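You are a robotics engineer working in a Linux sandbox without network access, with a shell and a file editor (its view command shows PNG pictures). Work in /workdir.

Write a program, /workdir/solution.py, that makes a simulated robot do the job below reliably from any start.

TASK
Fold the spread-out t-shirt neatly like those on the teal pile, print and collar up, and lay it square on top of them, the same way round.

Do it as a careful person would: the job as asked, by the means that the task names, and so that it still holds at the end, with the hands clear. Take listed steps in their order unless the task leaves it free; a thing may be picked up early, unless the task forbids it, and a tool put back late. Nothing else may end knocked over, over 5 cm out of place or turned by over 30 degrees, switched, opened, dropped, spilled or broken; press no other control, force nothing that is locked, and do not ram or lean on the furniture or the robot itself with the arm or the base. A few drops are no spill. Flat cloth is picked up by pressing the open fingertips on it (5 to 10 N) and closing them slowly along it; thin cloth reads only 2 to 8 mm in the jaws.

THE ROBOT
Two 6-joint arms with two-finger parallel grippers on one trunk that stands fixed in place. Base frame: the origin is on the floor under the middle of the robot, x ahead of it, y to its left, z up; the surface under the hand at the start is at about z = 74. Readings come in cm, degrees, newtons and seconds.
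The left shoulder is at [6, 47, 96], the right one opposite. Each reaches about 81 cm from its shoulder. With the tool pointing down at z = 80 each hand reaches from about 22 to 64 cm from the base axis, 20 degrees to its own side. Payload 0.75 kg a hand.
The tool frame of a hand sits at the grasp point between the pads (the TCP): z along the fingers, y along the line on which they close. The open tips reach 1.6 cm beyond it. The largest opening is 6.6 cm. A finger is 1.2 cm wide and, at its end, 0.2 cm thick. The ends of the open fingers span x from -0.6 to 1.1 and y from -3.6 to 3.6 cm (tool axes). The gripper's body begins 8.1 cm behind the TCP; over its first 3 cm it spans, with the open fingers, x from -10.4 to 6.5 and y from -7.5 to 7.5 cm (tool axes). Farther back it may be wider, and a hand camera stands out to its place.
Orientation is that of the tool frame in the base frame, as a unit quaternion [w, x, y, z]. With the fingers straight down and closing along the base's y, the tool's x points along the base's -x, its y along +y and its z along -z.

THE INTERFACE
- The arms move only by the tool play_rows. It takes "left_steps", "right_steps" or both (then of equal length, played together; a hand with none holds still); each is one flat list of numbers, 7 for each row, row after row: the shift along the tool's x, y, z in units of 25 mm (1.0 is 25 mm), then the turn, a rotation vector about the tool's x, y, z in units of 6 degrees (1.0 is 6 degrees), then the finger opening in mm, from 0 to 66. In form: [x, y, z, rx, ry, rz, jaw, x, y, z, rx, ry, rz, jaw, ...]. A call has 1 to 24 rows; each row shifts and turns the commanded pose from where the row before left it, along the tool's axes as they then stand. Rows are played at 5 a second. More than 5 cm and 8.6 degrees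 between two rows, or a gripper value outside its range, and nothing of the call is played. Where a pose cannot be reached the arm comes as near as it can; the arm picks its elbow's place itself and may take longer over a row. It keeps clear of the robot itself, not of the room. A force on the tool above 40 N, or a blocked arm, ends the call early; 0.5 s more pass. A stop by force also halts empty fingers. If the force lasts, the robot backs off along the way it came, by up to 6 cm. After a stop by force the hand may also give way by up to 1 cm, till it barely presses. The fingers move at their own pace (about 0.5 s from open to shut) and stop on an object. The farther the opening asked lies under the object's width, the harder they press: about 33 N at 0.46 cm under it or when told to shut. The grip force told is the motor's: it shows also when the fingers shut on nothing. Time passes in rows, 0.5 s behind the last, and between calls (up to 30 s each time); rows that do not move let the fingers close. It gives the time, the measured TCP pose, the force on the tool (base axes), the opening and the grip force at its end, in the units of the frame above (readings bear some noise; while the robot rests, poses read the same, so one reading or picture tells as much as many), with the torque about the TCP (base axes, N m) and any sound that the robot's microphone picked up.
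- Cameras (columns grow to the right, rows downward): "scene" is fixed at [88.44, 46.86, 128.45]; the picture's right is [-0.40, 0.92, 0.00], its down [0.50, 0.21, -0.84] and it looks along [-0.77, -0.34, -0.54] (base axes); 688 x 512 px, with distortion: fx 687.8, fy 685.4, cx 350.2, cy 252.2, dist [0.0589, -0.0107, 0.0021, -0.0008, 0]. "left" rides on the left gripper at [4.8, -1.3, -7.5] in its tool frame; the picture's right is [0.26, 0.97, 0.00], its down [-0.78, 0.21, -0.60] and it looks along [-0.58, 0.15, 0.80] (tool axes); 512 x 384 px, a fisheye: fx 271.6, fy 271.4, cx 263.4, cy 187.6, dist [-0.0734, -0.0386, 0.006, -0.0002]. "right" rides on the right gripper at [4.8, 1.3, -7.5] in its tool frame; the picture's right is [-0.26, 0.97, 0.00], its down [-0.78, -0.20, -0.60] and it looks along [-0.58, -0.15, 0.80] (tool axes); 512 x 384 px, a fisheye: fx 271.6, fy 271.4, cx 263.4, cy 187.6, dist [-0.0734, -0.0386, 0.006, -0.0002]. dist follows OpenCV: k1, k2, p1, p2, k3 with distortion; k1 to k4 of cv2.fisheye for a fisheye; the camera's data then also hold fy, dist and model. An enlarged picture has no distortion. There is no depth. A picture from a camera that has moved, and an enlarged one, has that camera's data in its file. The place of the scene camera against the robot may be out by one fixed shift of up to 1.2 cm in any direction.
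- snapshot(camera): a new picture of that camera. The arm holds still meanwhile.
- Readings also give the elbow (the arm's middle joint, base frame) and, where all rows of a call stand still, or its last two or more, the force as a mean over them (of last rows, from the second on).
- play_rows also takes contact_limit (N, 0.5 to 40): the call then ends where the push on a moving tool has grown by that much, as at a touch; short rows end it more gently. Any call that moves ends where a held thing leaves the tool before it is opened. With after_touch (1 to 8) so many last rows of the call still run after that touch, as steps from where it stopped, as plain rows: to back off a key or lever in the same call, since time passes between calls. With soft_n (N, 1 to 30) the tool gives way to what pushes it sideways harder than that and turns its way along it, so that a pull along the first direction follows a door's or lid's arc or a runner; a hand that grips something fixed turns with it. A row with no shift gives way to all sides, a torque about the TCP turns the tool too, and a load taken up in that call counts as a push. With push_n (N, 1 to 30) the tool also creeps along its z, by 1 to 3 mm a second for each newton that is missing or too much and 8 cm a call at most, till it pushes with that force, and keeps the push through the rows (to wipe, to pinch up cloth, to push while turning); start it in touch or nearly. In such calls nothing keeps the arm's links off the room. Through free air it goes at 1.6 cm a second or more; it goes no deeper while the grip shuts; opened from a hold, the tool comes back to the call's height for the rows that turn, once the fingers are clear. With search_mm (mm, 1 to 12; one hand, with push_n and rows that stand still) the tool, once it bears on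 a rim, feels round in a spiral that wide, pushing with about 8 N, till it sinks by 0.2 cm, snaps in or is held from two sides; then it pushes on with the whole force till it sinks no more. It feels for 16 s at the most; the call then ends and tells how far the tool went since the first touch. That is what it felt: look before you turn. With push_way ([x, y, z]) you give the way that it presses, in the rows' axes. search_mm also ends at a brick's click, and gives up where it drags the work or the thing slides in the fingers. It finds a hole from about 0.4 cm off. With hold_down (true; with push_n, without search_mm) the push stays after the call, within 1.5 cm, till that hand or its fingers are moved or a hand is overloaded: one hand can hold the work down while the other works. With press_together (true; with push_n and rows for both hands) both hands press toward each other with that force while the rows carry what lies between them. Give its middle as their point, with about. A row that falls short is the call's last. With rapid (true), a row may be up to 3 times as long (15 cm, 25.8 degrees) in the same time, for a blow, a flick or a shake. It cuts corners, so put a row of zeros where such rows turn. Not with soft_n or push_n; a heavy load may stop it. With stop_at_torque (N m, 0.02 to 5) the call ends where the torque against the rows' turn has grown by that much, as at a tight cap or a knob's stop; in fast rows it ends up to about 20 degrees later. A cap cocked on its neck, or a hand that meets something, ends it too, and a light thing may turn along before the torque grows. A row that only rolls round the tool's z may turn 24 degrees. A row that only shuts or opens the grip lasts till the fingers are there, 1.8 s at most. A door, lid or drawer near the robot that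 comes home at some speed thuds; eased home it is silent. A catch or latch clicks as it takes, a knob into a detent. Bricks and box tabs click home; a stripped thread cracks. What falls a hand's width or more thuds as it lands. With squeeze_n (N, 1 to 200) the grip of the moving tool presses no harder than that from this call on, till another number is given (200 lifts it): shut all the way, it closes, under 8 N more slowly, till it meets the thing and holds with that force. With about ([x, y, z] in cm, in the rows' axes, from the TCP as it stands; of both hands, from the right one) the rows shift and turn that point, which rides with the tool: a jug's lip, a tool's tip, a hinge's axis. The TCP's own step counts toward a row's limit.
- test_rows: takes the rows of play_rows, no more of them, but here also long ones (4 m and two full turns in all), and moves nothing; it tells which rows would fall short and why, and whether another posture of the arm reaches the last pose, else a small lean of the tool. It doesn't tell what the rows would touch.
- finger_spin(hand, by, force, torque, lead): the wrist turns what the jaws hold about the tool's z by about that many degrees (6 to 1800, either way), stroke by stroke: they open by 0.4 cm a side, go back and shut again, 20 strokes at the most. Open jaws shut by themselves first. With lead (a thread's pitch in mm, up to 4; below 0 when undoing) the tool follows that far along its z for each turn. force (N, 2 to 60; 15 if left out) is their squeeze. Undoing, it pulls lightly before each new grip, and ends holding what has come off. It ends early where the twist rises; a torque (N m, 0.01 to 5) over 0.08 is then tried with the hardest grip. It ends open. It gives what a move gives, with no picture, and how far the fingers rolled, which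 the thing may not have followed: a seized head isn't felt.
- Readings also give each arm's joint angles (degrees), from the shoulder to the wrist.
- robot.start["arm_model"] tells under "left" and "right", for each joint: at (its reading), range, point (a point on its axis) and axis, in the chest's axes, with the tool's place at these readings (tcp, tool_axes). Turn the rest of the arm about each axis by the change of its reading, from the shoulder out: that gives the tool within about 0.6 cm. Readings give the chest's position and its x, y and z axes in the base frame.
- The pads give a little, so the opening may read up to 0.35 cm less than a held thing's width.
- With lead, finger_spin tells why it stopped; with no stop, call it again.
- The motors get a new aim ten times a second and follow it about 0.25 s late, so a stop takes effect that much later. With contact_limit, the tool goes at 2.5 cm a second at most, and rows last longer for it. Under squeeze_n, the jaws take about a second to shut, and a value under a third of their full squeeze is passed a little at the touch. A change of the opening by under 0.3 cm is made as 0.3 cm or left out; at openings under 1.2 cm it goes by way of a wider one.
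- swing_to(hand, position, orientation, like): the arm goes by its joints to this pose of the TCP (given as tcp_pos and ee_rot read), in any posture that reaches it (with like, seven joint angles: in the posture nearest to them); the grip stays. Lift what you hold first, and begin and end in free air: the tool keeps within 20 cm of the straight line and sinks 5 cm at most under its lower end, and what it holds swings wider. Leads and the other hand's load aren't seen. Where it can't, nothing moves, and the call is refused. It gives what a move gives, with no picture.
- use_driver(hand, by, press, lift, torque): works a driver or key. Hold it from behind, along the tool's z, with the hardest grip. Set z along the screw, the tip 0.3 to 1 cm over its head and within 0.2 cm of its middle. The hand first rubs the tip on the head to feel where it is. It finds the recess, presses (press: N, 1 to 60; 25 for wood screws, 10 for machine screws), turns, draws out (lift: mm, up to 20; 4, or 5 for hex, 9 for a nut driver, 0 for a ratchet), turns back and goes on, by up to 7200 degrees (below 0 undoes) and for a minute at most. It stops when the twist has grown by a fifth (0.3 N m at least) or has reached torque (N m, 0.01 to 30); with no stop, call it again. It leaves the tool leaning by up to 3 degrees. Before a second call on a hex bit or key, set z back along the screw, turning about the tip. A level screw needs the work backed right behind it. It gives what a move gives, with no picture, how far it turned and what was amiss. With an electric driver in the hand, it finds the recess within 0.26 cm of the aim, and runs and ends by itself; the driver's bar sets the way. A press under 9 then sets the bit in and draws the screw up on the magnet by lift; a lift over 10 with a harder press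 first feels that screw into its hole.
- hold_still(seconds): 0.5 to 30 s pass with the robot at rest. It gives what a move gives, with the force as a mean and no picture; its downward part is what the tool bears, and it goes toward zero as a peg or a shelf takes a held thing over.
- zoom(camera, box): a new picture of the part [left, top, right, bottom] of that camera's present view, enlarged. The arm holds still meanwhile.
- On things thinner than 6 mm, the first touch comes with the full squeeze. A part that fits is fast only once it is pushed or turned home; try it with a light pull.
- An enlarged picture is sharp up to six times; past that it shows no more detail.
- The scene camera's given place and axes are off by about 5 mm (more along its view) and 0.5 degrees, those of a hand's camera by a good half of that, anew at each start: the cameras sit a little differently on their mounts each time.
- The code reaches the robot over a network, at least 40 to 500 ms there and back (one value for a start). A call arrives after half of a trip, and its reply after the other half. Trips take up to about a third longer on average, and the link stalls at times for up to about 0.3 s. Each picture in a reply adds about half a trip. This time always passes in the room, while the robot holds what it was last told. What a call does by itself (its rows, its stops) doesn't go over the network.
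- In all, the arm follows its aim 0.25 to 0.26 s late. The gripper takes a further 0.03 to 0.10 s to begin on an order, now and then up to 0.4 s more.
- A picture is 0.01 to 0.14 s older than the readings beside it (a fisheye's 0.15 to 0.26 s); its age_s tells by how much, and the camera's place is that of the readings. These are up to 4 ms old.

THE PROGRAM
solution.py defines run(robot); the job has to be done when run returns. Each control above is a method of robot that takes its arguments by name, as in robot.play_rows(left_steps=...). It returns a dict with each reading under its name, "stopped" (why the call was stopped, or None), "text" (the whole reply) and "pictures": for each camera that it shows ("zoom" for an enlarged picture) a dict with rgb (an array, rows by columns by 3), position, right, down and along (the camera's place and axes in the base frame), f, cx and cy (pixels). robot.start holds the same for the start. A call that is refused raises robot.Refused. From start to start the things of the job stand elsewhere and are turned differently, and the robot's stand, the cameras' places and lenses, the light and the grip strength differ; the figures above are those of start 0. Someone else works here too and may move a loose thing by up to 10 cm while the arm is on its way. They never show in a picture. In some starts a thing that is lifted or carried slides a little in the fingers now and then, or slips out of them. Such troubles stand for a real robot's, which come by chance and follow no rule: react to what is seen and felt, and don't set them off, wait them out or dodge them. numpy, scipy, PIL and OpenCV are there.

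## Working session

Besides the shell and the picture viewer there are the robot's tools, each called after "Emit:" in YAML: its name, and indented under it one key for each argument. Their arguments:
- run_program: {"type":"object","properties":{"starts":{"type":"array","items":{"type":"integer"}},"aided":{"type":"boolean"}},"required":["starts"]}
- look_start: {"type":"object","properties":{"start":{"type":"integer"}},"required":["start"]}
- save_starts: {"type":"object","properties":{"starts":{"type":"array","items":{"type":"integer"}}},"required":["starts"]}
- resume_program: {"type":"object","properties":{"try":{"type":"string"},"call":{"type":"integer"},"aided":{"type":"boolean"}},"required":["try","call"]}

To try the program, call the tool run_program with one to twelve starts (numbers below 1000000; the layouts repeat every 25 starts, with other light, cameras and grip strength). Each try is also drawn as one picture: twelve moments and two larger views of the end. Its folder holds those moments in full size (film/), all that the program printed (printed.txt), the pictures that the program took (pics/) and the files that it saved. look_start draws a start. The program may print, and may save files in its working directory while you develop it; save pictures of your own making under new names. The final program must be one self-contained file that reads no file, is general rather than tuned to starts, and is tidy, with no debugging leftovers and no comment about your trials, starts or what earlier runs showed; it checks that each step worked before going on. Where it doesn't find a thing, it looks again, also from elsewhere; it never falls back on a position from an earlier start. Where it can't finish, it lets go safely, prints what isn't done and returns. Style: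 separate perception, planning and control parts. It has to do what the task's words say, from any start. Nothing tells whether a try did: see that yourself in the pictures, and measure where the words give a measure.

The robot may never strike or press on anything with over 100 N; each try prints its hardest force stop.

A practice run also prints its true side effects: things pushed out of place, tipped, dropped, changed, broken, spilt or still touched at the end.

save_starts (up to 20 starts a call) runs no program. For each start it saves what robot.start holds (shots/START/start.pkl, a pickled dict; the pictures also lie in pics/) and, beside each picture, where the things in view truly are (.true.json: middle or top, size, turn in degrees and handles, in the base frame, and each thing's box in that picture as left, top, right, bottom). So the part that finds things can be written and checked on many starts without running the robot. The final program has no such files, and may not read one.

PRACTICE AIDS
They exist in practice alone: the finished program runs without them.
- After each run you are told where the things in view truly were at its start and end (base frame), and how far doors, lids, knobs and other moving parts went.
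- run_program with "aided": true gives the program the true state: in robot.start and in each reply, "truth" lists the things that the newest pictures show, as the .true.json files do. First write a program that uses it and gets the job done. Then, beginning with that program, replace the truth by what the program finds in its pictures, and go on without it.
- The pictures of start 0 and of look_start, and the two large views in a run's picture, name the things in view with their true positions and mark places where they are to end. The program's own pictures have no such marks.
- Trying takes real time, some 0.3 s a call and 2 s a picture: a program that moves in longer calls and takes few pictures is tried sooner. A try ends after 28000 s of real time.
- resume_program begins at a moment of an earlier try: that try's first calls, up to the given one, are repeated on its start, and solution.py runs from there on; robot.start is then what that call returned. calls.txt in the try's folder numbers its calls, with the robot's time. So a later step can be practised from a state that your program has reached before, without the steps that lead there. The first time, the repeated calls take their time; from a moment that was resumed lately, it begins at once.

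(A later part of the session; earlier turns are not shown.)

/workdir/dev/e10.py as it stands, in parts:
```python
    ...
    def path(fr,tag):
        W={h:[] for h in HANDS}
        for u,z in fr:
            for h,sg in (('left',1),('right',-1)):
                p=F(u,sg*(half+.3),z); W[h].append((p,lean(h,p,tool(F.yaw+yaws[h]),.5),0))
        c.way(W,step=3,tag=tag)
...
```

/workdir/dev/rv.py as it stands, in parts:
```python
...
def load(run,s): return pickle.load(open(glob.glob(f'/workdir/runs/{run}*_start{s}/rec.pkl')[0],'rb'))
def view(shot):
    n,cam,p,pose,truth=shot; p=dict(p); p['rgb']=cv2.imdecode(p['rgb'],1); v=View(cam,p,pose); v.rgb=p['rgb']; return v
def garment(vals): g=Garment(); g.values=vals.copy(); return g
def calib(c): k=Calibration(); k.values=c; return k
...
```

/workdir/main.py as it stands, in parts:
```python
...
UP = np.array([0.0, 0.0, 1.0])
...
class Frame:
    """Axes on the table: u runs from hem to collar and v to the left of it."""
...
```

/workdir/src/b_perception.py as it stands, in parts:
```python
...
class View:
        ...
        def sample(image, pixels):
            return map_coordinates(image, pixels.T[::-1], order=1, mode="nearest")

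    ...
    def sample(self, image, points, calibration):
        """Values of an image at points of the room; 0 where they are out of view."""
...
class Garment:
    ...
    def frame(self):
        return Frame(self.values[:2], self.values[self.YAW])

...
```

```bash
cd /workdir; cat src/z_debug.py; cat dev/v19.py; cat dev/which.py; cat dev/pk.py; cat dev/t7.py; ls dev runs | head -150
```

```text
# ================================================================ DEBUG
import pickle as _pk, time as _tm, builtins as _bi, traceback as _tb
_LOG = []
_T0 = _tm.time()
_REC = {'shots': [], 'states': []}
np.set_printoptions(linewidth=200, suppress=True)
def log(*a):
    if not _LOG: _LOG.append(open('log.txt', 'w'))
    _bi.print(*a, file=_LOG[0], flush=True)
def _things(r):
    t = r.get('truth') or []
    return t['things'] if isinstance(t, dict) else t
class _Proxy:
    def __init__(s, robot):
        s.r = robot; s.start = robot.start; s.Refused = robot.Refused; s.n = 0; s.job = None; s.truth = {}; s.note(robot.start)
    def note(s, r):
        for t in _things(r):
            if 'own_corners' in t: s.truth['shirt'] = t
            elif 'size' in t: s.truth['pile%d' % (t['centre'][2] > 76)] = t
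    def snapshot(s, camera):
        r = s.r.snapshot(camera=camera); s.n += 1; s.note(r)
        p = dict(r['pictures'][camera]); p['rgb'] = cv2.imencode('.jpg', p['rgb'], [cv2.IMWRITE_JPEG_QUALITY, 97, cv2.IMWRITE_JPEG_SAMPLING_FACTOR, cv2.IMWRITE_JPEG_SAMPLING_FACTOR_444])[1]
        _REC['shots'].append((s.n, camera, p, s.job.arms.read(camera) if camera in HANDS else None, dict(s.truth)))
        return r
    def play_rows(s, **k):
        import sys
        f = sys._getframe(1); names = []
        while f and len(names) < 6:
            if f.f_code.co_name not in ('_play', 'follow', 'wrapped', '<lambda>', '<listcomp>'): names.append(f.f_code.co_name)
            if f.f_code.co_name == 'run': break
            f = f.f_back
        r = s.r.play_rows(**k); s.n += 1; s.note(r); a = s.job.arms; a.reading = r
        o = f"[{s.n} t={r['time_s']:.1f} real={_tm.time()-_T0:.0f}] {'<'.join(names[:3])} rows={max(len(v) for kk, v in k.items() if 'steps' in kk)//7} {r['stopped'] or ''}"
        for h in HANDS:
            if h + '_steps' in k:
                p, R = a.read(h)
                o += f"\n    {h[0]} p={a.pose(h).tip.round(1)} dp={(p-a.aim[h].tip).round(1)} tilt={tilt(R):.0f} F={np.round(r.get(h+'_mean force', r[h+'_force']),0)} op={r[h+'_opening']} g={r[h+'_grasp_force']} q={[int(v) for v in r[h+'_joint angles']]}"
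        for l in r['text'].split('\n'):
            if not l.startswith(('left_', 'right_', 'chest', 'time_s', 'left joints', 'right joints', 'stops so far')): o += '\n    >> ' + l[:220]
        log(o); return r
def _state(job, tag):
    px = job.arms.robot; g = job.shirt
    _REC['states'].append((tag, len(_REC['shots']), g.values.copy() if g else None, job.pile.values.copy() if job.pile else None, {k: v.copy() for k, v in job.calibration.values.items()}, dict(px.truth)))
    if g is None or job.sight is None: return
    pts, miss = job.sight.border_of(g, [job.pile]); m = np.sort(miss) if len(miss) > 10 else np.zeros(11)
    log(f"STATE {tag} shots={len(_REC['shots'])} pose={g.values[:3].round(1)} size={g.size:.3f} h={g.values[4]:.1f} folds={g.values[5:].round(1)} sup={job.sight.support(g,[job.pile]):.2f}/{job.sight.support(job.pile,[g]):.2f} miss={m[5]:.1f}..{m[-6]:.1f} pile={job.pile.middle[:2].round(1)} {job.pile.box()[0].yaw:.1f}")
    T = px.truth.get('shirt')
    if g.start > 0:
        b, L, W = g.box(); log(f"   PARCEL at {b.origin[:2].round(1)} yaw {wrap(b.yaw):.1f} L={L:.1f} W={W:.1f} out={job.sight.protrusion(g, [job.pile]):.1f} print={job.sight.print_on(g)[0]:.0f}")
    if T and tag == 'final':
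        P = px.truth['pile1']; F = Frame(P['centre'], P['yaw'] + 90); C = np.array(T['corners'])
        log('   ONPILE centre', F.local(T['centre']).round(1), 'corners', sorted(np.c_[F.local(C), C[:, 2]].round(1).tolist()), 'neck', F.local(T['neck']).round(1), 'top', T['top_z'], 'open', T['lies_open'], 'pile', P['centre'], P['yaw'])
    elif T: log('   TRUE', g.frame.local(np.array(T['own_corners'] + [T['neck']])).round(1).tolist(), 'top', T['top_z'])
def _wrap(cls, name, after):
    f = getattr(cls, name)
    def wrapped(self, *a, **k):
        out = f(self, *a, **k); after(self, out, *a); return out
    setattr(cls, name, wrapped)
_wrap(Job, 'survey', lambda j, o: (_state(j, 'survey'), log('   target', round(j.width, 1), round(j.length, 1), 'top', round(j.pile.top, 1), {k: v.round(1).tolist() for k, v in j.calibration.values.items()})))
_wrap(Job, 'observe', lambda j, o, *a: _state(j, 'observe'))
_wrap(Job, 'lay_on_pile', lambda j, o: _state(j, 'final'))
_wrap(Sight, 'agreement', lambda s, o, g: log('   agreement %.2f' % o))
_wrap(Sight, 'edge', lambda s, o, f, u, side, e: log('   edge %.1f' % (o - e)))
_JOB = []
def _carry(f, o, spine):
    j = _JOB[0]; T = j.arms.robot.truth.get('shirt')
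    _REC['states'].append(('lifted', len(_REC['shots']), j.shirt.values.copy(), j.pile.values.copy(), j.calibration.values, dict(j.arms.robot.truth)))
    log('   hem spine', spine.origin[:2].round(1), round(spine.yaw, 1), 'hem x', round(spine(f.strip_length - f.length - f.BEND, 0)[0], 1), 'TRUE', np.array(T['own_corners'][:2])[:, :2].tolist() if T else '')
_wrap(FoldAcross, 'carry', _carry)
_init = Job.__init__
def _job_init(self, robot):
    robot.job = self; _JOB.append(self); _init(self, robot)
Job.__init__ = _job_init
_run = run
def run(robot):
    px = _Proxy(robot)
    try:
        _run(px)
    except Exception:
        log(_tb.format_exc()); raise
    finally:
        try: _state(px.job, 'end')
        except Exception: log(_tb.format_exc())
        _pk.dump((robot.start, _REC), open('rec.pkl', 'wb'))

_run2 = run
def run(robot):
    global SPRING_BACK, find_pile_below
    s = _which(robot)
    if s % 2: SPRING_BACK = 1.0, 3.2
    if s // 2 % 2: FoldAcross.GATHER = 1.3
    if s // 4 == 1: FoldAcross.SPLAY = 35; FoldAcross.INSET = 2.9, 0.6
    log('VARIANT', s, SPRING_BACK, FoldAcross.GATHER, FoldAcross.SPLAY)
    _run2(robot)

_TAB = {(43, 40, 107, 29, 0, 94): 0, (39, 32, 104, 34, -8, 102): 1, (40, 35, 97, 29, -2, 94): 2, (35, 23, 105, 34, -8, 101): 3, (47, 37, 99, 29, 1, 99): 4, (44, 33, 100, 29, -2, 94): 5, (33, 26, 108, 29, -2, 107): 6, (46, 35, 101, 28, -7, 106): 7, (36, 30, 106, 29, -1, 100): 8, (37, 28, 100, 29, 0, 100): 9, (36, 27, 105, 35, -3, 97): 10, (35, 22, 101, 29, -2, 107): 11}
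def _which(robot):
    p = np.array(list(robot.start['left_tcp_pos']) + list(robot.start['right_tcp_pos']))
    return _TAB[min(_TAB, key=lambda k: np.linalg.norm(p - k))]
"""pk.py run starts: strip, package and final pile, large"""
import sys
src=open('/workdir/dev/rv.py').read().split("if __name__")[0]; exec(src)
res=float(sys.argv[3]) if len(sys.argv)>3 else .1; rows=[]
for s in sys.argv[2].split(','):
    st,rec=load(sys.argv[1],s); S=rec['states']; tags=[x[0] for x in S]
    if 'final' not in tags: continue
    f=tags.index('final'); l=len(tags)-1-tags[::-1].index('lifted'); ims=[]
    for i in (l-1,l+1,f):
        tag,n,gv,pv,c,T=S[i]; g=garment(pv if i==f else gv); F=Frame(g.middle,g.frame.yaw); R=15
        if i==l-1: F=Frame(g.frame(32,0),g.frame.yaw)
        z=g.top-.3+(1.5 if i==f else 0)
        im=mosaic([view(x) for x in rec['shots'][n-6:n]],calib(c),F,(-R,R),(-R,R),z,res)
        for q in F.local(g.outline(1.5)): cv2.circle(im,(int((R-q[1])/res),int((R-q[0])/res)),1,(0,0,255),-1)
        cv2.putText(im,f'{s}:{i} {tag}',(3,14),0,.5,(255,0,0),1); ims.append(im)
    rows.append(np.vstack(ims))
cv2.imwrite('/workdir/pics/s.png',np.hstack(rows))
import sys; sys.path.insert(0,'/workdir/dev')
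from rv import *
np.set_printoptions(linewidth=200,suppress=True,precision=1)
ims=[]
for s in (0,1,2,3,5,6,8,9,10):
    st,rec=load('019',s); S=rec['states']; f=[x for x in S if x[0]=='final'][0]; n=f[1]
    print('==',s)
    for name,i in (('strip',[x[1] for x in S if x[0]=='lifted'][0]-4),('lifted',[x[1] for x in S if x[0]=='lifted'][0]-1),('table',n-10),('hang',n-8),('hang',n-7),('pile',n-1)):
        T=rec['shots'][i][4]['shirt']; o=np.array(T['own_corners']); ne=np.array(T['neck'])
        print(f'  {name:6} hem gap {o[0,1]-o[1,1]:5.1f} sleeve cross {o[2,1]-o[3,1]:5.1f}  sleeves',(o[2]-ne),(o[3]-ne),'hem',o[0]-ne,o[1]-ne,'neck',ne)
    ims.append(cv2.imdecode(rec['shots'][n-7][2]['rgb'],1)[...,::-1])
cv2.imwrite('/workdir/pics/s.png',np.vstack([np.hstack([cv2.resize(i,(550,410)) for i in ims[k:k+3]]) for k in (0,3,6)]))
dev:
all.py
base.py
cal.pkl
cal.py
cal2.py
cam.py
cmp.py
e1.py
e10.py
e2.py
e3.py
e4.py
e5.py
e6.py
e7.py
e8.py
e9.py
fe.py
grid.py
mock.py
per.py
pk.py
rv.py
sheet.py
sv.py
t1.py
t2.py
t3.py
t4.py
t5.py
t6.py
t7.py
tab.py
v19.py
which.py
x1.py

runs:
002_start1
003_start0
004_start3
004_start7
004_start8
005_start3
006_start0
006_start10
006_start3
006_start4
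006_start6
006_start9
007_start0
007_start1
007_start10
007_start11
007_start2
007_start3
007_start4
007_start5
007_start6
007_start7
007_start8
007_start9
008_start0
008_start1
008_start10
008_start11
008_start2
008_start3
008_start4
008_start5
008_start6
008_start7
008_start8
008_start9
009_start0
009_start1
009_start10
009_start11
009_start2
009_start3
009_start4
009_start5
009_start6
009_start7
009_start8
009_start9
010_start1
011_start0
011_start1
011_start2
011_start3
011_start4
011_start5
012_start1
013_start2
014_start5
015_start0
016_start0
016_start1
016_start2
016_start3
016_start4
016_start5
017_start0
017_start5
018_start0
018_start1
018_start4
018_start6
018_start7
018_start8
019_start0
019_start1
019_start10
019_start11
019_start2
019_start3
019_start4
019_start5
019_start6
019_start7
019_start8
019_start9
```

```bash
cd /workdir; python3 dev/pk.py 019 0,1,2,3,4,5,6,7,8,9,10,11 0.09 2>&1 | tail -3; ls -la pics/s.png
```

```text
-rw-r--r-- 1 agent agent 3700035 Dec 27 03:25 pics/s.png
```

View /workdir/pics/s.png

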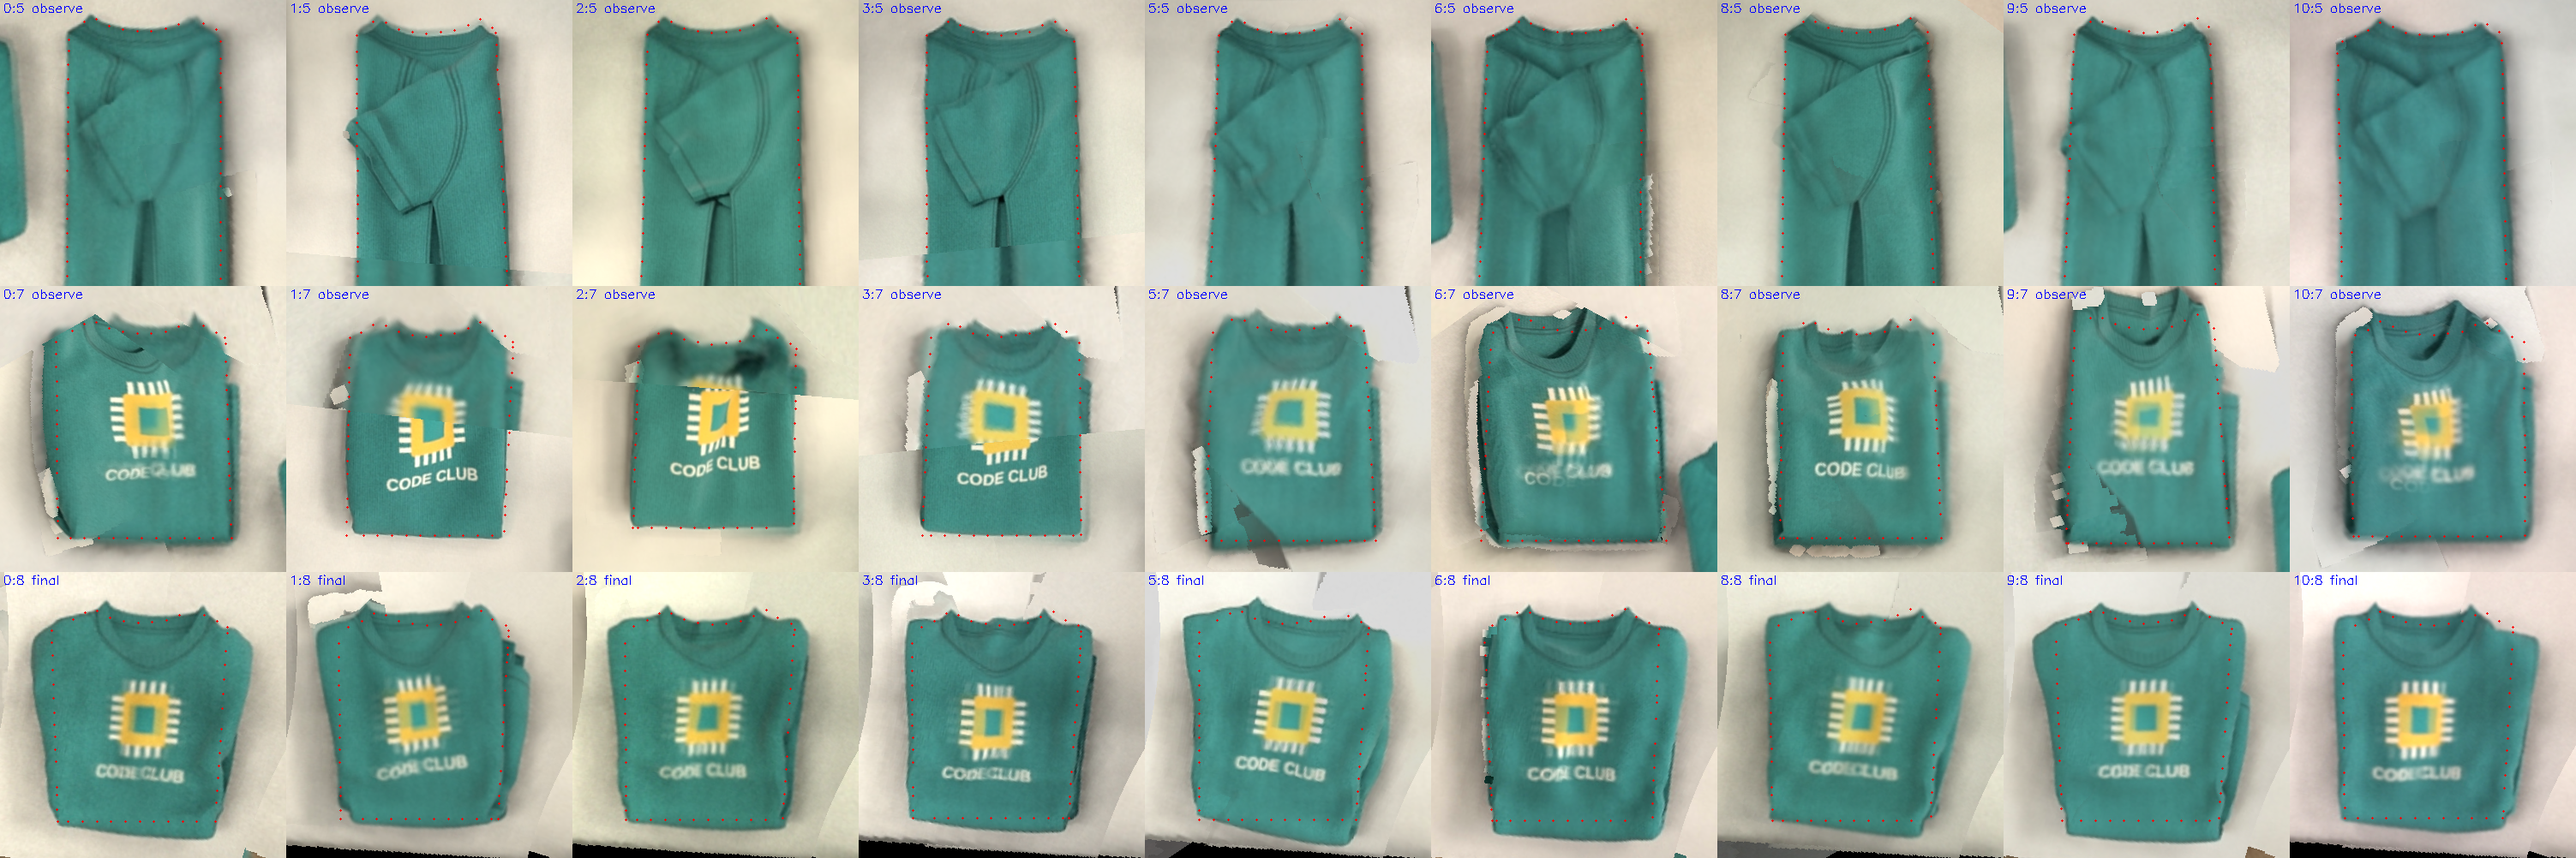

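View /workdir/start0/pics/000_scene.png

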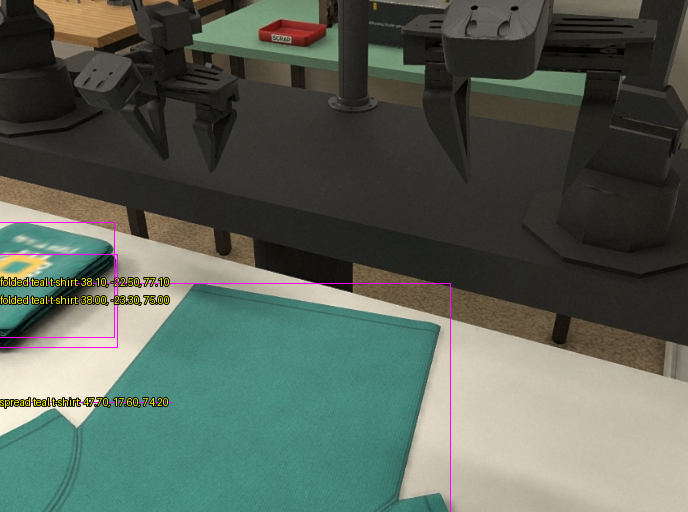

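```bash
cd /workdir; cat dev/x1.py | head -60; cat dev/rv.py; ls runs/019_start3; tail -40 runs/019_start3/calls.txt; grep -E "STATE|PARCEL|ONPILE|target" runs/019_start3/log.txt
```

```text
def run(robot):
    px=_Proxy(robot); job=Job(px); a=job.arms
    strip=Garment().expect(Garment.SIDE[LEFT]+Garment.SIDE[RIGHT],8.2,1).place(Frame((70,0),180))
    f=FoldAcross(strip,22.5); up=lambda P,h=3:{k:[raised(p,h) for p in v] for k,v in P.items()}
    a.hover({h:g.pose for h,g in f.grips.items()})
    a.follow(up({h:[g.pose,g.pose._replace(tip=g.pose.tip+g.shift)] for h,g in f.grips.items()},4))
    a.follow(up(f.lift(),0),3.5); sp=f.spine(f.drawn(strip)); a.follow(up(f.carry(sp),0),3.5); a.follow(up(f.release(sp),0),trim=(1,1,1))
    a.travel(view_poses(VIEWPOINTS[1]))
"""rv.py run starts state-indices [res] [cols]: top-down mosaics of the recorded states"""
import sys,pickle,glob
exec(open('/workdir/src/a_head.py').read()+open('/workdir/src/b_perception.py').read())
def load(run,s): return pickle.load(open(glob.glob(f'/workdir/runs/{run}*_start{s}/rec.pkl')[0],'rb'))
def view(shot):
    n,cam,p,pose,truth=shot; p=dict(p); p['rgb']=cv2.imdecode(p['rgb'],1); v=View(cam,p,pose); v.rgb=p['rgb']; return v
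def garment(vals): g=Garment(); g.values=vals.copy(); return g
def calib(c): k=Calibration(); k.values=c; return k
def mosaic(views,cal,F,ur,vr,z,res):
    us=np.arange(ur[1],ur[0],-res); vs=np.arange(vr[1],vr[0],-res); U,V=np.meshgrid(us,vs,indexing='ij')
    pts=F.origin+U.reshape(-1,1)*F.u+V.reshape(-1,1)*F.v+z*UP; acc=0; ws=1e-12
    for v in views:
        im=np.stack([v.sample(v.rgb[...,c].astype(np.float32),pts,cal) for c in (2,1,0)],-1)
        ok=v.sample(cv2.erode((v.labels!=0).astype(np.float32),np.ones((5,5))),pts,cal)>.99
        d=pts-v.position; r=np.linalg.norm(d,axis=1); w=ok*(v.lens[0,0]/r*(d[:,2]/r)**2)**10
        gain=190/np.percentile(v.rgb[...,1],85); acc=acc+im*w[:,None]*gain; ws=ws+w
    return np.clip(acc/ws[:,None]*1.15,0,255).reshape(*U.shape,3).astype(np.uint8)
if __name__=='__main__':
    res=float(sys.argv[4]) if len(sys.argv)>4 else .2; ims=[]; idx=[int(i) for i in sys.argv[3].split(',')]; R=float(sys.argv[6]) if len(sys.argv)>6 else 28
    for s in sys.argv[2].split(','):
        st,rec=load(sys.argv[1],s)
        for i in idx:
            try: tag,n,gv,pv,c,T=rec['states'][i]
            except IndexError: ims.append(ims[0]*0); continue
            g=garment(pv if tag in('final','end') and 'shirt' in T and T['shirt']['centre'][2]>77 else gv); F=Frame(g.middle,g.frame.yaw)
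            im=mosaic([view(x) for x in rec['shots'][n-6:n]],calib(c),F,(-R,R),(-R,R),g.top-.3+(1.5 if g.top>77 else 0),res)
            for q in F.local(g.outline(1.5)): cv2.circle(im,(int((R-q[1])/res),int((R-q[0])/res)),1,(0,0,255),-1)
            cv2.putText(im,f'{s}:{i} {tag}',(3,14),0,.5,(255,0,0),1); ims.append(im)
    cols=int(sys.argv[5]) if len(sys.argv)>5 else len(idx)
    while len(ims)%cols: ims.append(ims[0]*0)
    cv2.imwrite('/workdir/pics/s.png',np.vstack([np.hstack(ims[i:i+cols]) for i in range(0,len(ims),cols)]))
calls.txt
film
film.png
log.txt
pics
printed.txt
rec.pkl
solution.py
101 134.5 s snapshot
102 135.8 s play_rows
103 139.2 s play_rows
104 140.1 s play_rows
105 142.1 s play_rows
106 142.2 s snapshot
107 142.4 s snapshot
108 142.6 s snapshot
109 146.5 s play_rows
110 148.3 s play_rows
111 153.1 s play_rows
112 153.2 s snapshot
113 153.4 s snapshot
114 153.6 s snapshot
115 156.9 s play_rows
116 157.1 s snapshot
117 157.2 s snapshot
118 157.4 s snapshot
119 161.6 s play_rows
120 162.8 s play_rows
121 162.9 s snapshot
122 163.1 s snapshot
123 163.3 s snapshot
124 164.6 s play_rows
125 168.1 s play_rows
126 169.1 s play_rows
127 174.5 s play_rows
128 174.7 s snapshot
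129 174.9 s snapshot
130 175.0 s snapshot
131 180.4 s play_rows
132 186.7 s play_rows
133 191.9 s play_rows
134 192.2 s snapshot
135 192.4 s snapshot
136 192.6 s snapshot
137 198.1 s play_rows
138 198.2 s snapshot
139 198.4 s snapshot
140 198.6 s snapshot
STATE survey shots=9 pose=[18.7 14.2 -0.6] size=0.995 h=0.3 folds=[ 99.  99.  99.  99. -99. -99.] sup=0.98/1.00 miss=-0.6..0.6 pile=[ 33.5 -28.5] 2.1
   target 17.1 22.4 top 77.7 {'left': [-1.6, -0.8, -0.0, -0.3, 3.8, -0.8, 2.9, -0.2, -0.1, -0.0, 0.1, 0.0, 0.0, 0.1, -0.1, -0.0], 'right': [-0.2, -1.1, 0.3, 0.7, -1.5, 0.8, -1.3, 0.1, 0.1, -0.1, -0.3, -0.3, -0.0, -0.0, 0.3, 0.1], 'scene': [0.0, 0.3, -0.3, 0.3, 0.2, -0.7]}
STATE observe shots=18 pose=[39.2 -4.1 61.6] size=0.995 h=0.3 folds=[ 99.  99.  99.  99. -99. -99.] sup=1.00/1.00 miss=-1.0..0.3 pile=[ 33.5 -28.5] 1.7
STATE observe shots=27 pose=[37.1 -4.  61.5] size=0.995 h=1.2 folds=[  7.1   8.3  99.   99.  -99.  -99. ] sup=1.00/1.00 miss=-1.6..0.6 pile=[ 33.5 -28.5] 1.8
STATE observe shots=36 pose=[31.4 -5.7 85.3] size=0.995 h=1.2 folds=[  7.6   7.9  99.   99.  -99.  -99. ] sup=1.00/1.00 miss=-1.4..0.4 pile=[ 33.5 -28.5] 1.9
STATE observe shots=45 pose=[33.6 -6.7 81.7] size=0.995 h=1.2 folds=[  9.   10.2   6.8   5.5 -99.  -99. ] sup=1.00/1.00 miss=-1.8..0.6 pile=[ 33.5 -28.5] 1.7
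STATE observe shots=54 pose=[ 70.4  -2.  178.5] size=0.995 h=1.2 folds=[  7.7   7.9   8.5   7.6 -99.  -99. ] sup=1.00/1.00 miss=-1.1..0.6 pile=[ 33.5 -28.5] 1.8
STATE observe shots=66 pose=[17.9 -1.7 -1.3] size=0.995 h=2.6 folds=[ 8.3  7.4  8.4  8.2 22.8 22.1] sup=1.00/1.00 miss=-7.7..0.9 pile=[ 33.5 -28.5] 1.8
   PARCEL at [40.3 -2.2] yaw -2.3 L=22.4 W=16.1 out=0.7 print=62
STATE final shots=78 pose=[17.9 -1.7 -1.3] size=0.995 h=2.6 folds=[ 8.3  7.4  8.4  8.2 22.8 22.1] sup=0.00/0.96 miss=0.0..0.0 pile=[ 33.5 -28.5] 1.8
   PARCEL at [40.3 -2.2] yaw -2.3 L=22.4 W=16.1 out=inf print=0
   ONPILE centre [-1.4  0.1] corners [[-11.1, -7.9, 80.8], [-10.6, 8.5, 80.8], [9.3, -9.7, 79.7], [9.6, 9.4, 78.9]] neck [10.4  0.4] top 81.8 open 0.27 pile [33.1, -27.5, 77.1] -89.0
STATE end shots=78 pose=[17.9 -1.7 -1.3] size=0.995 h=2.6 folds=[ 8.3  7.4  8.4  8.2 22.8 22.1] sup=0.00/0.96 miss=0.0..0.0 pile=[ 33.5 -28.5] 1.8
   PARCEL at [40.3 -2.2] yaw -2.3 L=22.4 W=16.1 out=inf print=0
```

```bash
cd /workdir; tail -60 runs/019_start3/log.txt | cut -c1-260; cat dev/sv.py
```

```text
    r p=[28.5 -7.3 74.7] dp=[ 0.4 -0.3  0. ] tilt=11 F=[-3. -4.  8.] op=0.44 g=8.0 q=[58, 34, 0, 102, 9, 34, 104]
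[104 t=140.1 real=722] pinch<grasp<fold_across rows=1 
    l p=[28.6  5.8 75.5] dp=[-0.2  0.4 -1. ] tilt=10 F=[-2.  0. -0.] op=0.33 g=6.8 q=[57, 35, 0, 97, 12, 40, 104]
    r p=[28.1 -8.  75.1] dp=[-0.5 -0.6 -1.5] tilt=9 F=[ 0.  1. -2.] op=0.41 g=6.6 q=[58, 33, 0, 102, 9, 36, 104]
[105 t=142.1 real=769] carry<fold_across<run rows=7 
    l p=[28.9  5.1 95.2] dp=[ 0.1  0.6 -2.2] tilt=10 F=[ 0. -0. -2.] op=0.33 g=6.9 q=[57, 21, 0, 80, 9, 74, 110]
    r p=[28.5 -6.9 95.6] dp=[-0.1 -0.3 -1.9] tilt=9 F=[ 0. -0. -2.] op=0.41 g=7.0 q=[58, 17, 0, 85, 6, 70, 109]
   hem spine [40.4 -1.9] -4.0 hem x 57.8 TRUE [[57.2, -1.4], [56.2, -3.4]]
[109 t=146.5 real=884] carry<fold_across<run rows=15 
    l p=[54.9  3.2 77.5] dp=[-0.2  0.5 -0.9] tilt=29 F=[-4.  4.  2.] op=0.33 g=6.7 q=[37, 55, 0, 59, 17, 39, 77]
    r p=[53.8 -8.6 77.7] dp=[-0.4 -0.2 -0.8] tilt=17 F=[-5. -4.  2.] op=0.41 g=6.7 q=[36, 54, 0, 56, 10, 54, 86]
[110 t=148.3 real=931] fold_across<run rows=6 
    l p=[59.2  2.4 77.2] dp=[-0.1  0.5 -1.2] tilt=30 F=[-7.  4.  2.] op=2.52 g=0.0 q=[35, 66, 0, 37, 16, 48, 78]
    r p=[58.3 -8.7 77.5] dp=[-0.4 -0.2 -0.9] tilt=18 F=[-8. -5.  1.] op=2.52 g=0.0 q=[33, 65, 0, 35, 10, 63, 85]
[111 t=153.1 real=965] travel<look_from<observe rows=21 
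    l p=[ 45.4  33.  104.7] dp=[ 0.4  0.  -1.2] tilt=5 F=[ 6. -1.  1.] op=6.59 g=0.0 q=[17, 14, 0, 72, 4, 97, -57]
    r p=[ 40.3 -21.7 104.9] dp=[ 0.3  0.3 -1.1] tilt=2 F=[5. 3. 2.] op=6.59 g=0.1 q=[36, 14, 0, 69, 1, 95, -42]
[115 t=156.9 real=971] travel<look_from<observe rows=13 
    l p=[ 28.7  21.9 109. ] dp=[ 0.7 -0.1 -0.9] tilt=5 F=[ 2. -2.  1.] op=6.59 g=0.1 q=[46, -1, 0, 84, 3, 100, 51]
    r p=[ 30.2 -14.  108.7] dp=[ 0.2  0.  -1.3] tilt=2 F=[-0. -0. -2.] op=6.59 g=0.0 q=[54, 12, 0, 65, 1, 102, 34]
STATE observe shots=66 pose=[17.9 -1.7 -1.3] size=0.995 h=2.6 folds=[ 8.3  7.4  8.4  8.2 22.8 22.1] sup=1.00/1.00 miss=-7.7..0.9 pile=[ 33.5 -28.5] 1.8
   PARCEL at [40.3 -2.2] yaw -2.3 L=22.4 W=16.1 out=0.7 print=62
   TRUE [[39.5, 0.9], [38.7, -0.7], [36.3, 6.4], [33.1, 0.7], [44.2, 0.6]] top 78.0
[119 t=161.6 real=977] travel<hover<approach rows=15 
    l p=[41.8  9.3 85.3] dp=[-0.2  0.6 -0.9] tilt=11 F=[-4.  4.  0.] op=5.4 g=0.1 q=[41, 35, 0, 76, 11, 65, 110]
    r p=[ 40.9 -13.2  86.2] dp=[-0.2  0.  -0.1] tilt=11 F=[-1. -1.  1.] op=5.4 g=0.0 q=[41, 27, 0, 87, 9, 57, 110]
[120 t=162.8 real=978] hover<approach<grasp rows=3 
    l p=[41.7  5.2 81.4] dp=[-0.1  0.5 -0.8] tilt=11 F=[-5.  4.  1.] op=5.4 g=0.0 q=[44, 44, 0, 68, 11, 63, 114]
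    r p=[40.9 -9.5 81.7] dp=[-0.3 -0.3 -0.6] tilt=10 F=[-3. -3. -0.] op=5.4 g=0.1 q=[44, 36, 0, 81, 9, 55, 113]
   agreement 1.00
[124 t=164.6 real=989] press<pinch<grasp rows=3 
    l p=[42.1  4.8 75.7] dp=[ 0.3  0.1 -0.1] tilt=12 F=[ 1. -1.  4.] op=5.4 g=0.0 q=[44, 49, 0, 69, 12, 55, 112]
    r p=[41.4 -9.1 75.9] dp=[ 0.1  0.1 -0. ] tilt=11 F=[0. 1. 1.] op=5.4 g=0.2 q=[44, 42, 0, 82, 10, 47, 112]
[125 t=168.1 real=1057] press<pinch<grasp rows=14 
    l p=[42.5  4.5 75.7] dp=[0.2 0.  0.2] tilt=12 F=[-4.  3.  9.] op=0.81 g=11.9 q=[44, 50, 0, 68, 12, 56, 113]
    r p=[41.8 -8.6 75.1] dp=[-0.3  0.7 -0.4] tilt=11 F=[-4. -2.  9.] op=0.67 g=21.5 q=[44, 44, 0, 81, 10, 46, 111]
[126 t=169.1 real=1087] pinch<grasp<lay_on_pile rows=1 
    l p=[42.2  4.7 75.9] dp=[-0.5  0.1 -1.3] tilt=11 F=[-2. -2.  2.] op=0.78 g=11.8 q=[44, 50, 0, 67, 12, 58, 112]
    r p=[41.3 -9.3 75.6] dp=[-0.8 -0.1 -1.7] tilt=10 F=[ 1.  3. -1.] op=0.67 g=20.6 q=[44, 43, 0, 81, 10, 49, 111]
[127 t=174.5 real=1202] carry<lay_on_pile<run rows=23 
    l p=[ 45.1 -20.5 101.1] dp=[-0.4 -0.3 -1.4] tilt=67 F=[ 0. -0.  2.] op=0.78 g=10.8 q=[56, 56, 0, 32, 22, 25, 117]
    r p=[ 46.2 -34.  101.4] dp=[ 0.2  0.6 -1.2] tilt=11 F=[5. 4. 1.] op=0.63 g=19.7 q=[13, 12, 0, 80, 11, 86, 81]
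[131 t=180.4 real=1314] lay_on_pile<run rows=20 
    l p=[ 24.3 -20.7  80.4] dp=[ 0.2  0.1 -0.2] tilt=29 F=[-2.  4.  4.] op=0.78 g=11.2 q=[72, 65, 0, 34, 7, 52, 146]
    r p=[ 24.9 -35.1  80.8] dp=[0.4 0.1 0.1] tilt=11 F=[0. 5. 1.] op=0.63 g=20.2 q=[23, -4, 0, 149, 18, 32, 78]
[132 t=186.7 real=1373] lay_on_pile<run rows=4 
    l p=[ 24.3 -20.6  79.7] dp=[ 0.4  0.3 -0.7] tilt=29 F=[ 2. -6.  6.] op=2.74 g=0.1 q=[72, 65, 0, 36, 7, 50, 146]
    r p=[ 24.5 -35.4  80.2] dp=[ 0.4 -0.2 -0.1] tilt=10 F=[1. 0. 1.] op=2.85 g=0.1 q=[23, -4, 0, 150, 18, 31, 78]
[133 t=191.9 real=1390] travel<look_from<lay_on_pile rows=23 
    l p=[ 28.6  21.8 108.8] dp=[ 0.6 -0.2 -1.1] tilt=5 F=[ 2. -2.  1.] op=6.4 g=0.1 q=[46, -1, 0, 84, 4, 100, 50]
    r p=[ 33.5 -35.8 105.3] dp=[ 0.1 -0.3 -0.7] tilt=1 F=[-3. -1. -2.] op=6.59 g=0.0 q=[22, -10, 0, 99, 1, 90, -55]
[137 t=198.1 real=1398] travel<look_from<lay_on_pile rows=24 
    l p=[ 28.5  22.1 108.8] dp=[ 0.5  0.1 -1.1] tilt=5 F=[ 2. -1.  0.] op=6.4 g=0.1 q=[46, -1, 0, 84, 3, 100, 50]
    r p=[ 33.8 -22.  105.2] dp=[ 0.3 -0.5 -0.8] tilt=1 F=[-4. -2. -3.] op=6.59 g=0.1 q=[42, 4, 0, 83, 1, 92, 123]
STATE final shots=78 pose=[17.9 -1.7 -1.3] size=0.995 h=2.6 folds=[ 8.3  7.4  8.4  8.2 22.8 22.1] sup=0.00/0.96 miss=0.0..0.0 pile=[ 33.5 -28.5] 1.8
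   PARCEL at [40.3 -2.2] yaw -2.3 L=22.4 W=16.1 out=inf print=0
   ONPILE centre [-1.4  0.1] corners [[-11.1, -7.9, 80.8], [-10.6, 8.5, 80.8], [9.3, -9.7, 79.7], [9.6, 9.4, 78.9]] neck [10.4  0.4] top 81.8 open 0.27 pile [33.1, -27.5, 77.1] -89.0
STATE end shots=78 pose=[17.9 -1.7 -1.3] size=0.995 h=2.6 folds=[ 8.3  7.4  8.4  8.2 22.8 22.1] sup=0.00/0.96 miss=0.0..0.0 pile=[ 33.5 -28.5] 1.8
   PARCEL at [40.3 -2.2] yaw -2.3 L=22.4 W=16.1 out=inf print=0
   TRUE [[21.9, -24.4], [22.6, -28.2], [21.3, -22.0], [15.2, -24.5], [26.2, -24.6]] top 81.8
"""sv.py run starts shot-indices width cols"""
import sys; sys.path.insert(0,'/workdir/dev')
from rv import *
w=int(sys.argv[4]); cols=int(sys.argv[5]); ims=[]
for s in sys.argv[2].split(','):
    st,rec=load(sys.argv[1],s)
    for i in sys.argv[3].split(','):
        x=rec['shots'][int(i)]; im=cv2.resize(cv2.imdecode(x[2]['rgb'],1)[:,:,::-1],(w,w*3//4),interpolation=cv2.INTER_AREA); cv2.putText(im,f'{s}:{i} {x[1]}',(4,16),0,.5,(0,255,255),2); ims.append(im)
while len(ims)%cols: ims.append(ims[0]*0)
cv2.imwrite('/workdir/pics/s.png',np.vstack([np.hstack(ims[i:i+cols]) for i in range(0,len(ims),cols)]))
```

```bash
cd /workdir; sed -n '/^class FoldAcross/,/^class Transfer/p' src_018/c_planning.py; grep -h -A0 PARCEL runs/018_start*/log.txt | awk 'NR%3==1'; cat > dev/pk2.py <<'E'
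"""pk2.py run starts: raw views of the package"""
import sys; sys.path.insert(0,'/workdir/dev')
from rv import *
ims=[]
for rs in sys.argv[1].split(','):
    run,s=rs.split(':'); st,rec=load(run,s); S=rec['states']; tags=[x[0] for x in S]
    l=len(tags)-1-tags[::-1].index('lifted'); tag,n,gv,pv,c,T=S[l+1]; g=garment(gv); F=Frame(g.middle,g.frame.yaw); col=[]
    for k in (n-6,n+2):
        if k>=len(rec['shots']): k=n-4
        v=view(rec['shots'][k]); R=15; res=.1
        us=np.arange(R,-R,-res); U,V=np.meshgrid(us,us,indexing='ij'); pts=F.origin+U.reshape(-1,1)*F.u+V.reshape(-1,1)*F.v+76*UP
        im=np.stack([v.sample(v.rgb[...,ch].astype(np.float32),pts,calib(c)) for ch in (2,1,0)],-1).reshape(*U.shape,3)
        im=np.clip(im*220/np.percentile(v.rgb[...,1],85),0,255).astype(np.uint8); cv2.putText(im,rs,(3,14),0,.5,(0,0,255),1); col.append(im)
    ims.append(np.vstack(col))
n=(len(ims)+1)//2
while len(ims)<2*n: ims.append(ims[0]*0)
cv2.imwrite('/workdir/pics/s.png',np.vstack([np.hstack(ims[:n]),np.hstack(ims[n:])]))
E
python3 dev/pk2.py 018:0,018:1,018:4,018:6,018:7,018:8,019:0,019:2,019:3,019:6,019:10,019:11; python3 - <<'E'
import json,glob
for f in sorted(glob.glob('/workdir/shots/*/pics/*scene*.true.json'))[:3]:
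    t=json.load(open(f)); t=t['things'] if isinstance(t,dict) else t
    print(f,[(x.get('name'),x.get('centre')) for x in t])
E
```

```text
class FoldAcross:
    """The strip is lifted by its shoulders, which draws the hem nearer, and the collar is laid over the hem."""

    JAW, SPLAY, LIFT = 40, 50, 22.5
    INSET = 2.4, 0.85  # from the collar's end and from the side
    BEND, BEYOND_GRIP = 5.7, 5.0  # cloth in the bend of the fold, and between the fingertips and the collar's end

    def __init__(self, strip, length):
        box, self.strip_length, _ = strip.box()
        self.frame, self.length = Frame(box(self.strip_length, 0), box.yaw + 180), length
        half_span = np.mean([strip.fold_line(side, strip.length) for side in (LEFT, RIGHT)]) - self.INSET[1]
        poses = side_by_side(self.frame, [(self.INSET[0], TABLE + 0.5)], self.JAW, half_span, self.SPLAY)
        self.grips = {hand: Grip(poses[hand][0], 0.9 * heading(self.frame.yaw + side * (self.SPLAY - 90)))
                      for hand, side in zip(HANDS, (LEFT, RIGHT))}
        self.half_span = half_span - 0.6

    def within_reach(self):
        return all(NEAREST_X - 1 < grip.pose.tip[0] < NEAREST_X + 5 and abs(grip.pose.tip[1]) < 14
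                   for grip in self.grips.values()) and abs(wrap(self.frame.yaw)) < 8

    def paths(self, frame, places, jaws=0):
        return side_by_side(frame, places, jaws, self.half_span, self.SPLAY)

    def lift(self):
        return self.paths(self.frame, [(self.INSET[0] + 0.7 + np.sin(np.pi * share), TABLE + 1 + self.LIFT * share)
                                       for share in np.linspace(0, 1, 8)[1:]])

    def drawn(self, strip):
        """The strip's outline, moved as far as lifting it draws the hem."""
        return strip.copy().place(Frame(strip.frame(0.62 * self.LIFT, 0), strip.frame.yaw))

    def spine(self, drawn):
        """Frame in the middle of the fold that gives the upper half its length, with the hem lying as it does."""
        hem = drawn.box()[0].origin
        yaw = yaw_of(hem - self.frame(self.INSET[0], 0, 0))
        return Frame(hem - (self.strip_length - self.length - self.BEND) * heading(yaw), yaw)

    def carry(self, spine):
        """The lean of the stroke is taken early, so that the arms lag in the same way all along."""
        over, end, top = -2, self.length - self.BEYOND_GRIP, TABLE + self.length - 1.4
        start = spine.local(self.frame(self.INSET[0] + 0.7, 0))[0]
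        arc = [(over + (end - over) * np.sin(angle), TABLE + 4.5 + (top - TABLE - 4.5) * np.cos(angle))
               for angle in np.linspace(0, np.pi / 2, 10)]
        level = self.paths(spine, [((start + over) / 2, (top + TABLE + self.LIFT) / 2)])
        return joined(level, self.steady(self.paths(spine, arc), spine))

    def release(self, spine):
        return self.steady(self.stroke(spine), spine)

    def stroke(self, spine):
        ways, jaws = zip(*stroke(3.8, 25))
        return self.paths(spine, [(self.length - self.BEYOND_GRIP + way, TABLE + 3.5) for way in ways], jaws)

    def steady(self, paths, spine):
        last = self.stroke(spine)
        return {hand: [pose._replace(rot=last[hand][-1].rot) for pose in path] for hand, path in paths.items()}


class Transfer:
   PARCEL at [41.2  1.4] yaw -4.7 L=24.3 W=20.1 out=0.9 print=57
--
   PARCEL at [42.1  0.7] yaw -3.3 L=24.9 W=19.3 out=1.3 print=61
--
   PARCEL at [41.5  0.2] yaw -0.9 L=23.8 W=19.4 out=0.9 print=63
--
   PARCEL at [41.7  4.5] yaw 0.2 L=25.2 W=19.6 out=1.0 print=56
--
   PARCEL at [40.7  2.3] yaw -1.5 L=23.7 W=19.0 out=1.4 print=60
--
/workdir/shots/0/pics/000_scene.true.json [('spread teal t-shirt', [47.7, 17.6, 74.2]), ('folded teal t-shirt', [38.1, -22.5, 77.1]), ('folded teal t-shirt', [38.0, -23.3, 75.0])]
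/workdir/shots/1/pics/000_scene.true.json [('spread teal t-shirt', [44.8, 14.3, 74.2]), ('folded teal t-shirt', [33.1, -27.5, 77.1]), ('folded teal t-shirt', [33.0, -28.3, 75.0])]
/workdir/shots/10/pics/000_scene.true.json [('spread teal t-shirt', [43.5, 16.8, 74.2]), ('folded teal t-shirt', [33.1, -27.5, 77.1]), ('folded teal t-shirt', [33.0, -28.3, 75.0])]Traceback (most recent call last):
  File "/workdir/dev/pk2.py", line 7, in <module>
    l=len(tags)-1-tags[::-1].index('lifted'); tag,n,gv,pv,c,T=S[l+1]; g=garment(gv); F=Frame(g.middle,g.frame.yaw); col=[]
                  ~~~~~~~~~~~~~~~~^^^^^^^^^^
ValueError: 'lifted' is not in list
```

View /workdir/pics/s.png

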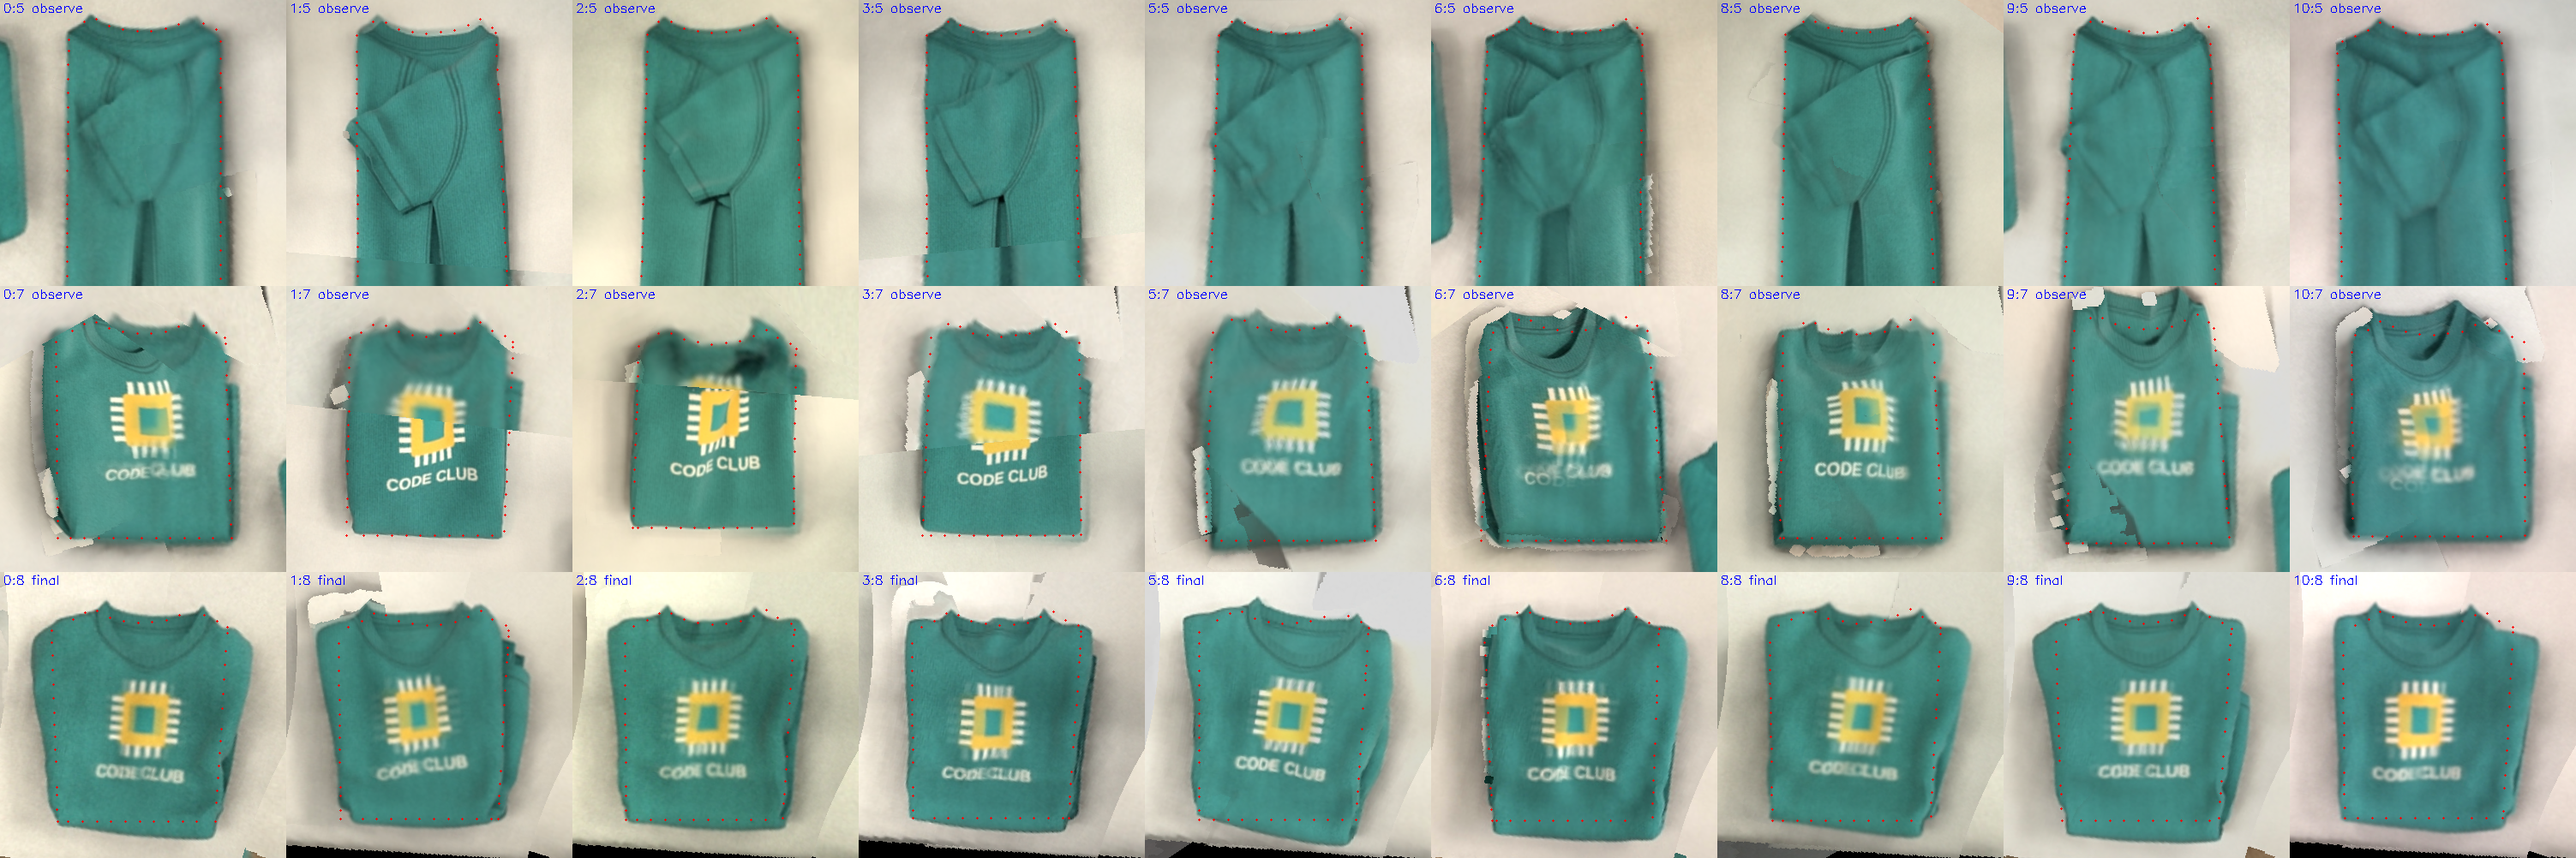

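```bash
cd /workdir; sed -i "s/    l=len(tags)-1/    if 'lifted' not in tags: continue\n    l=len(tags)-1/" dev/pk2.py; python3 dev/pk2.py 018:0,018:1,018:4,018:6,018:7,018:8,019:0,019:2,019:3,019:6,019:10,019:11,019:8 && echo ok
```

```text
ok
```

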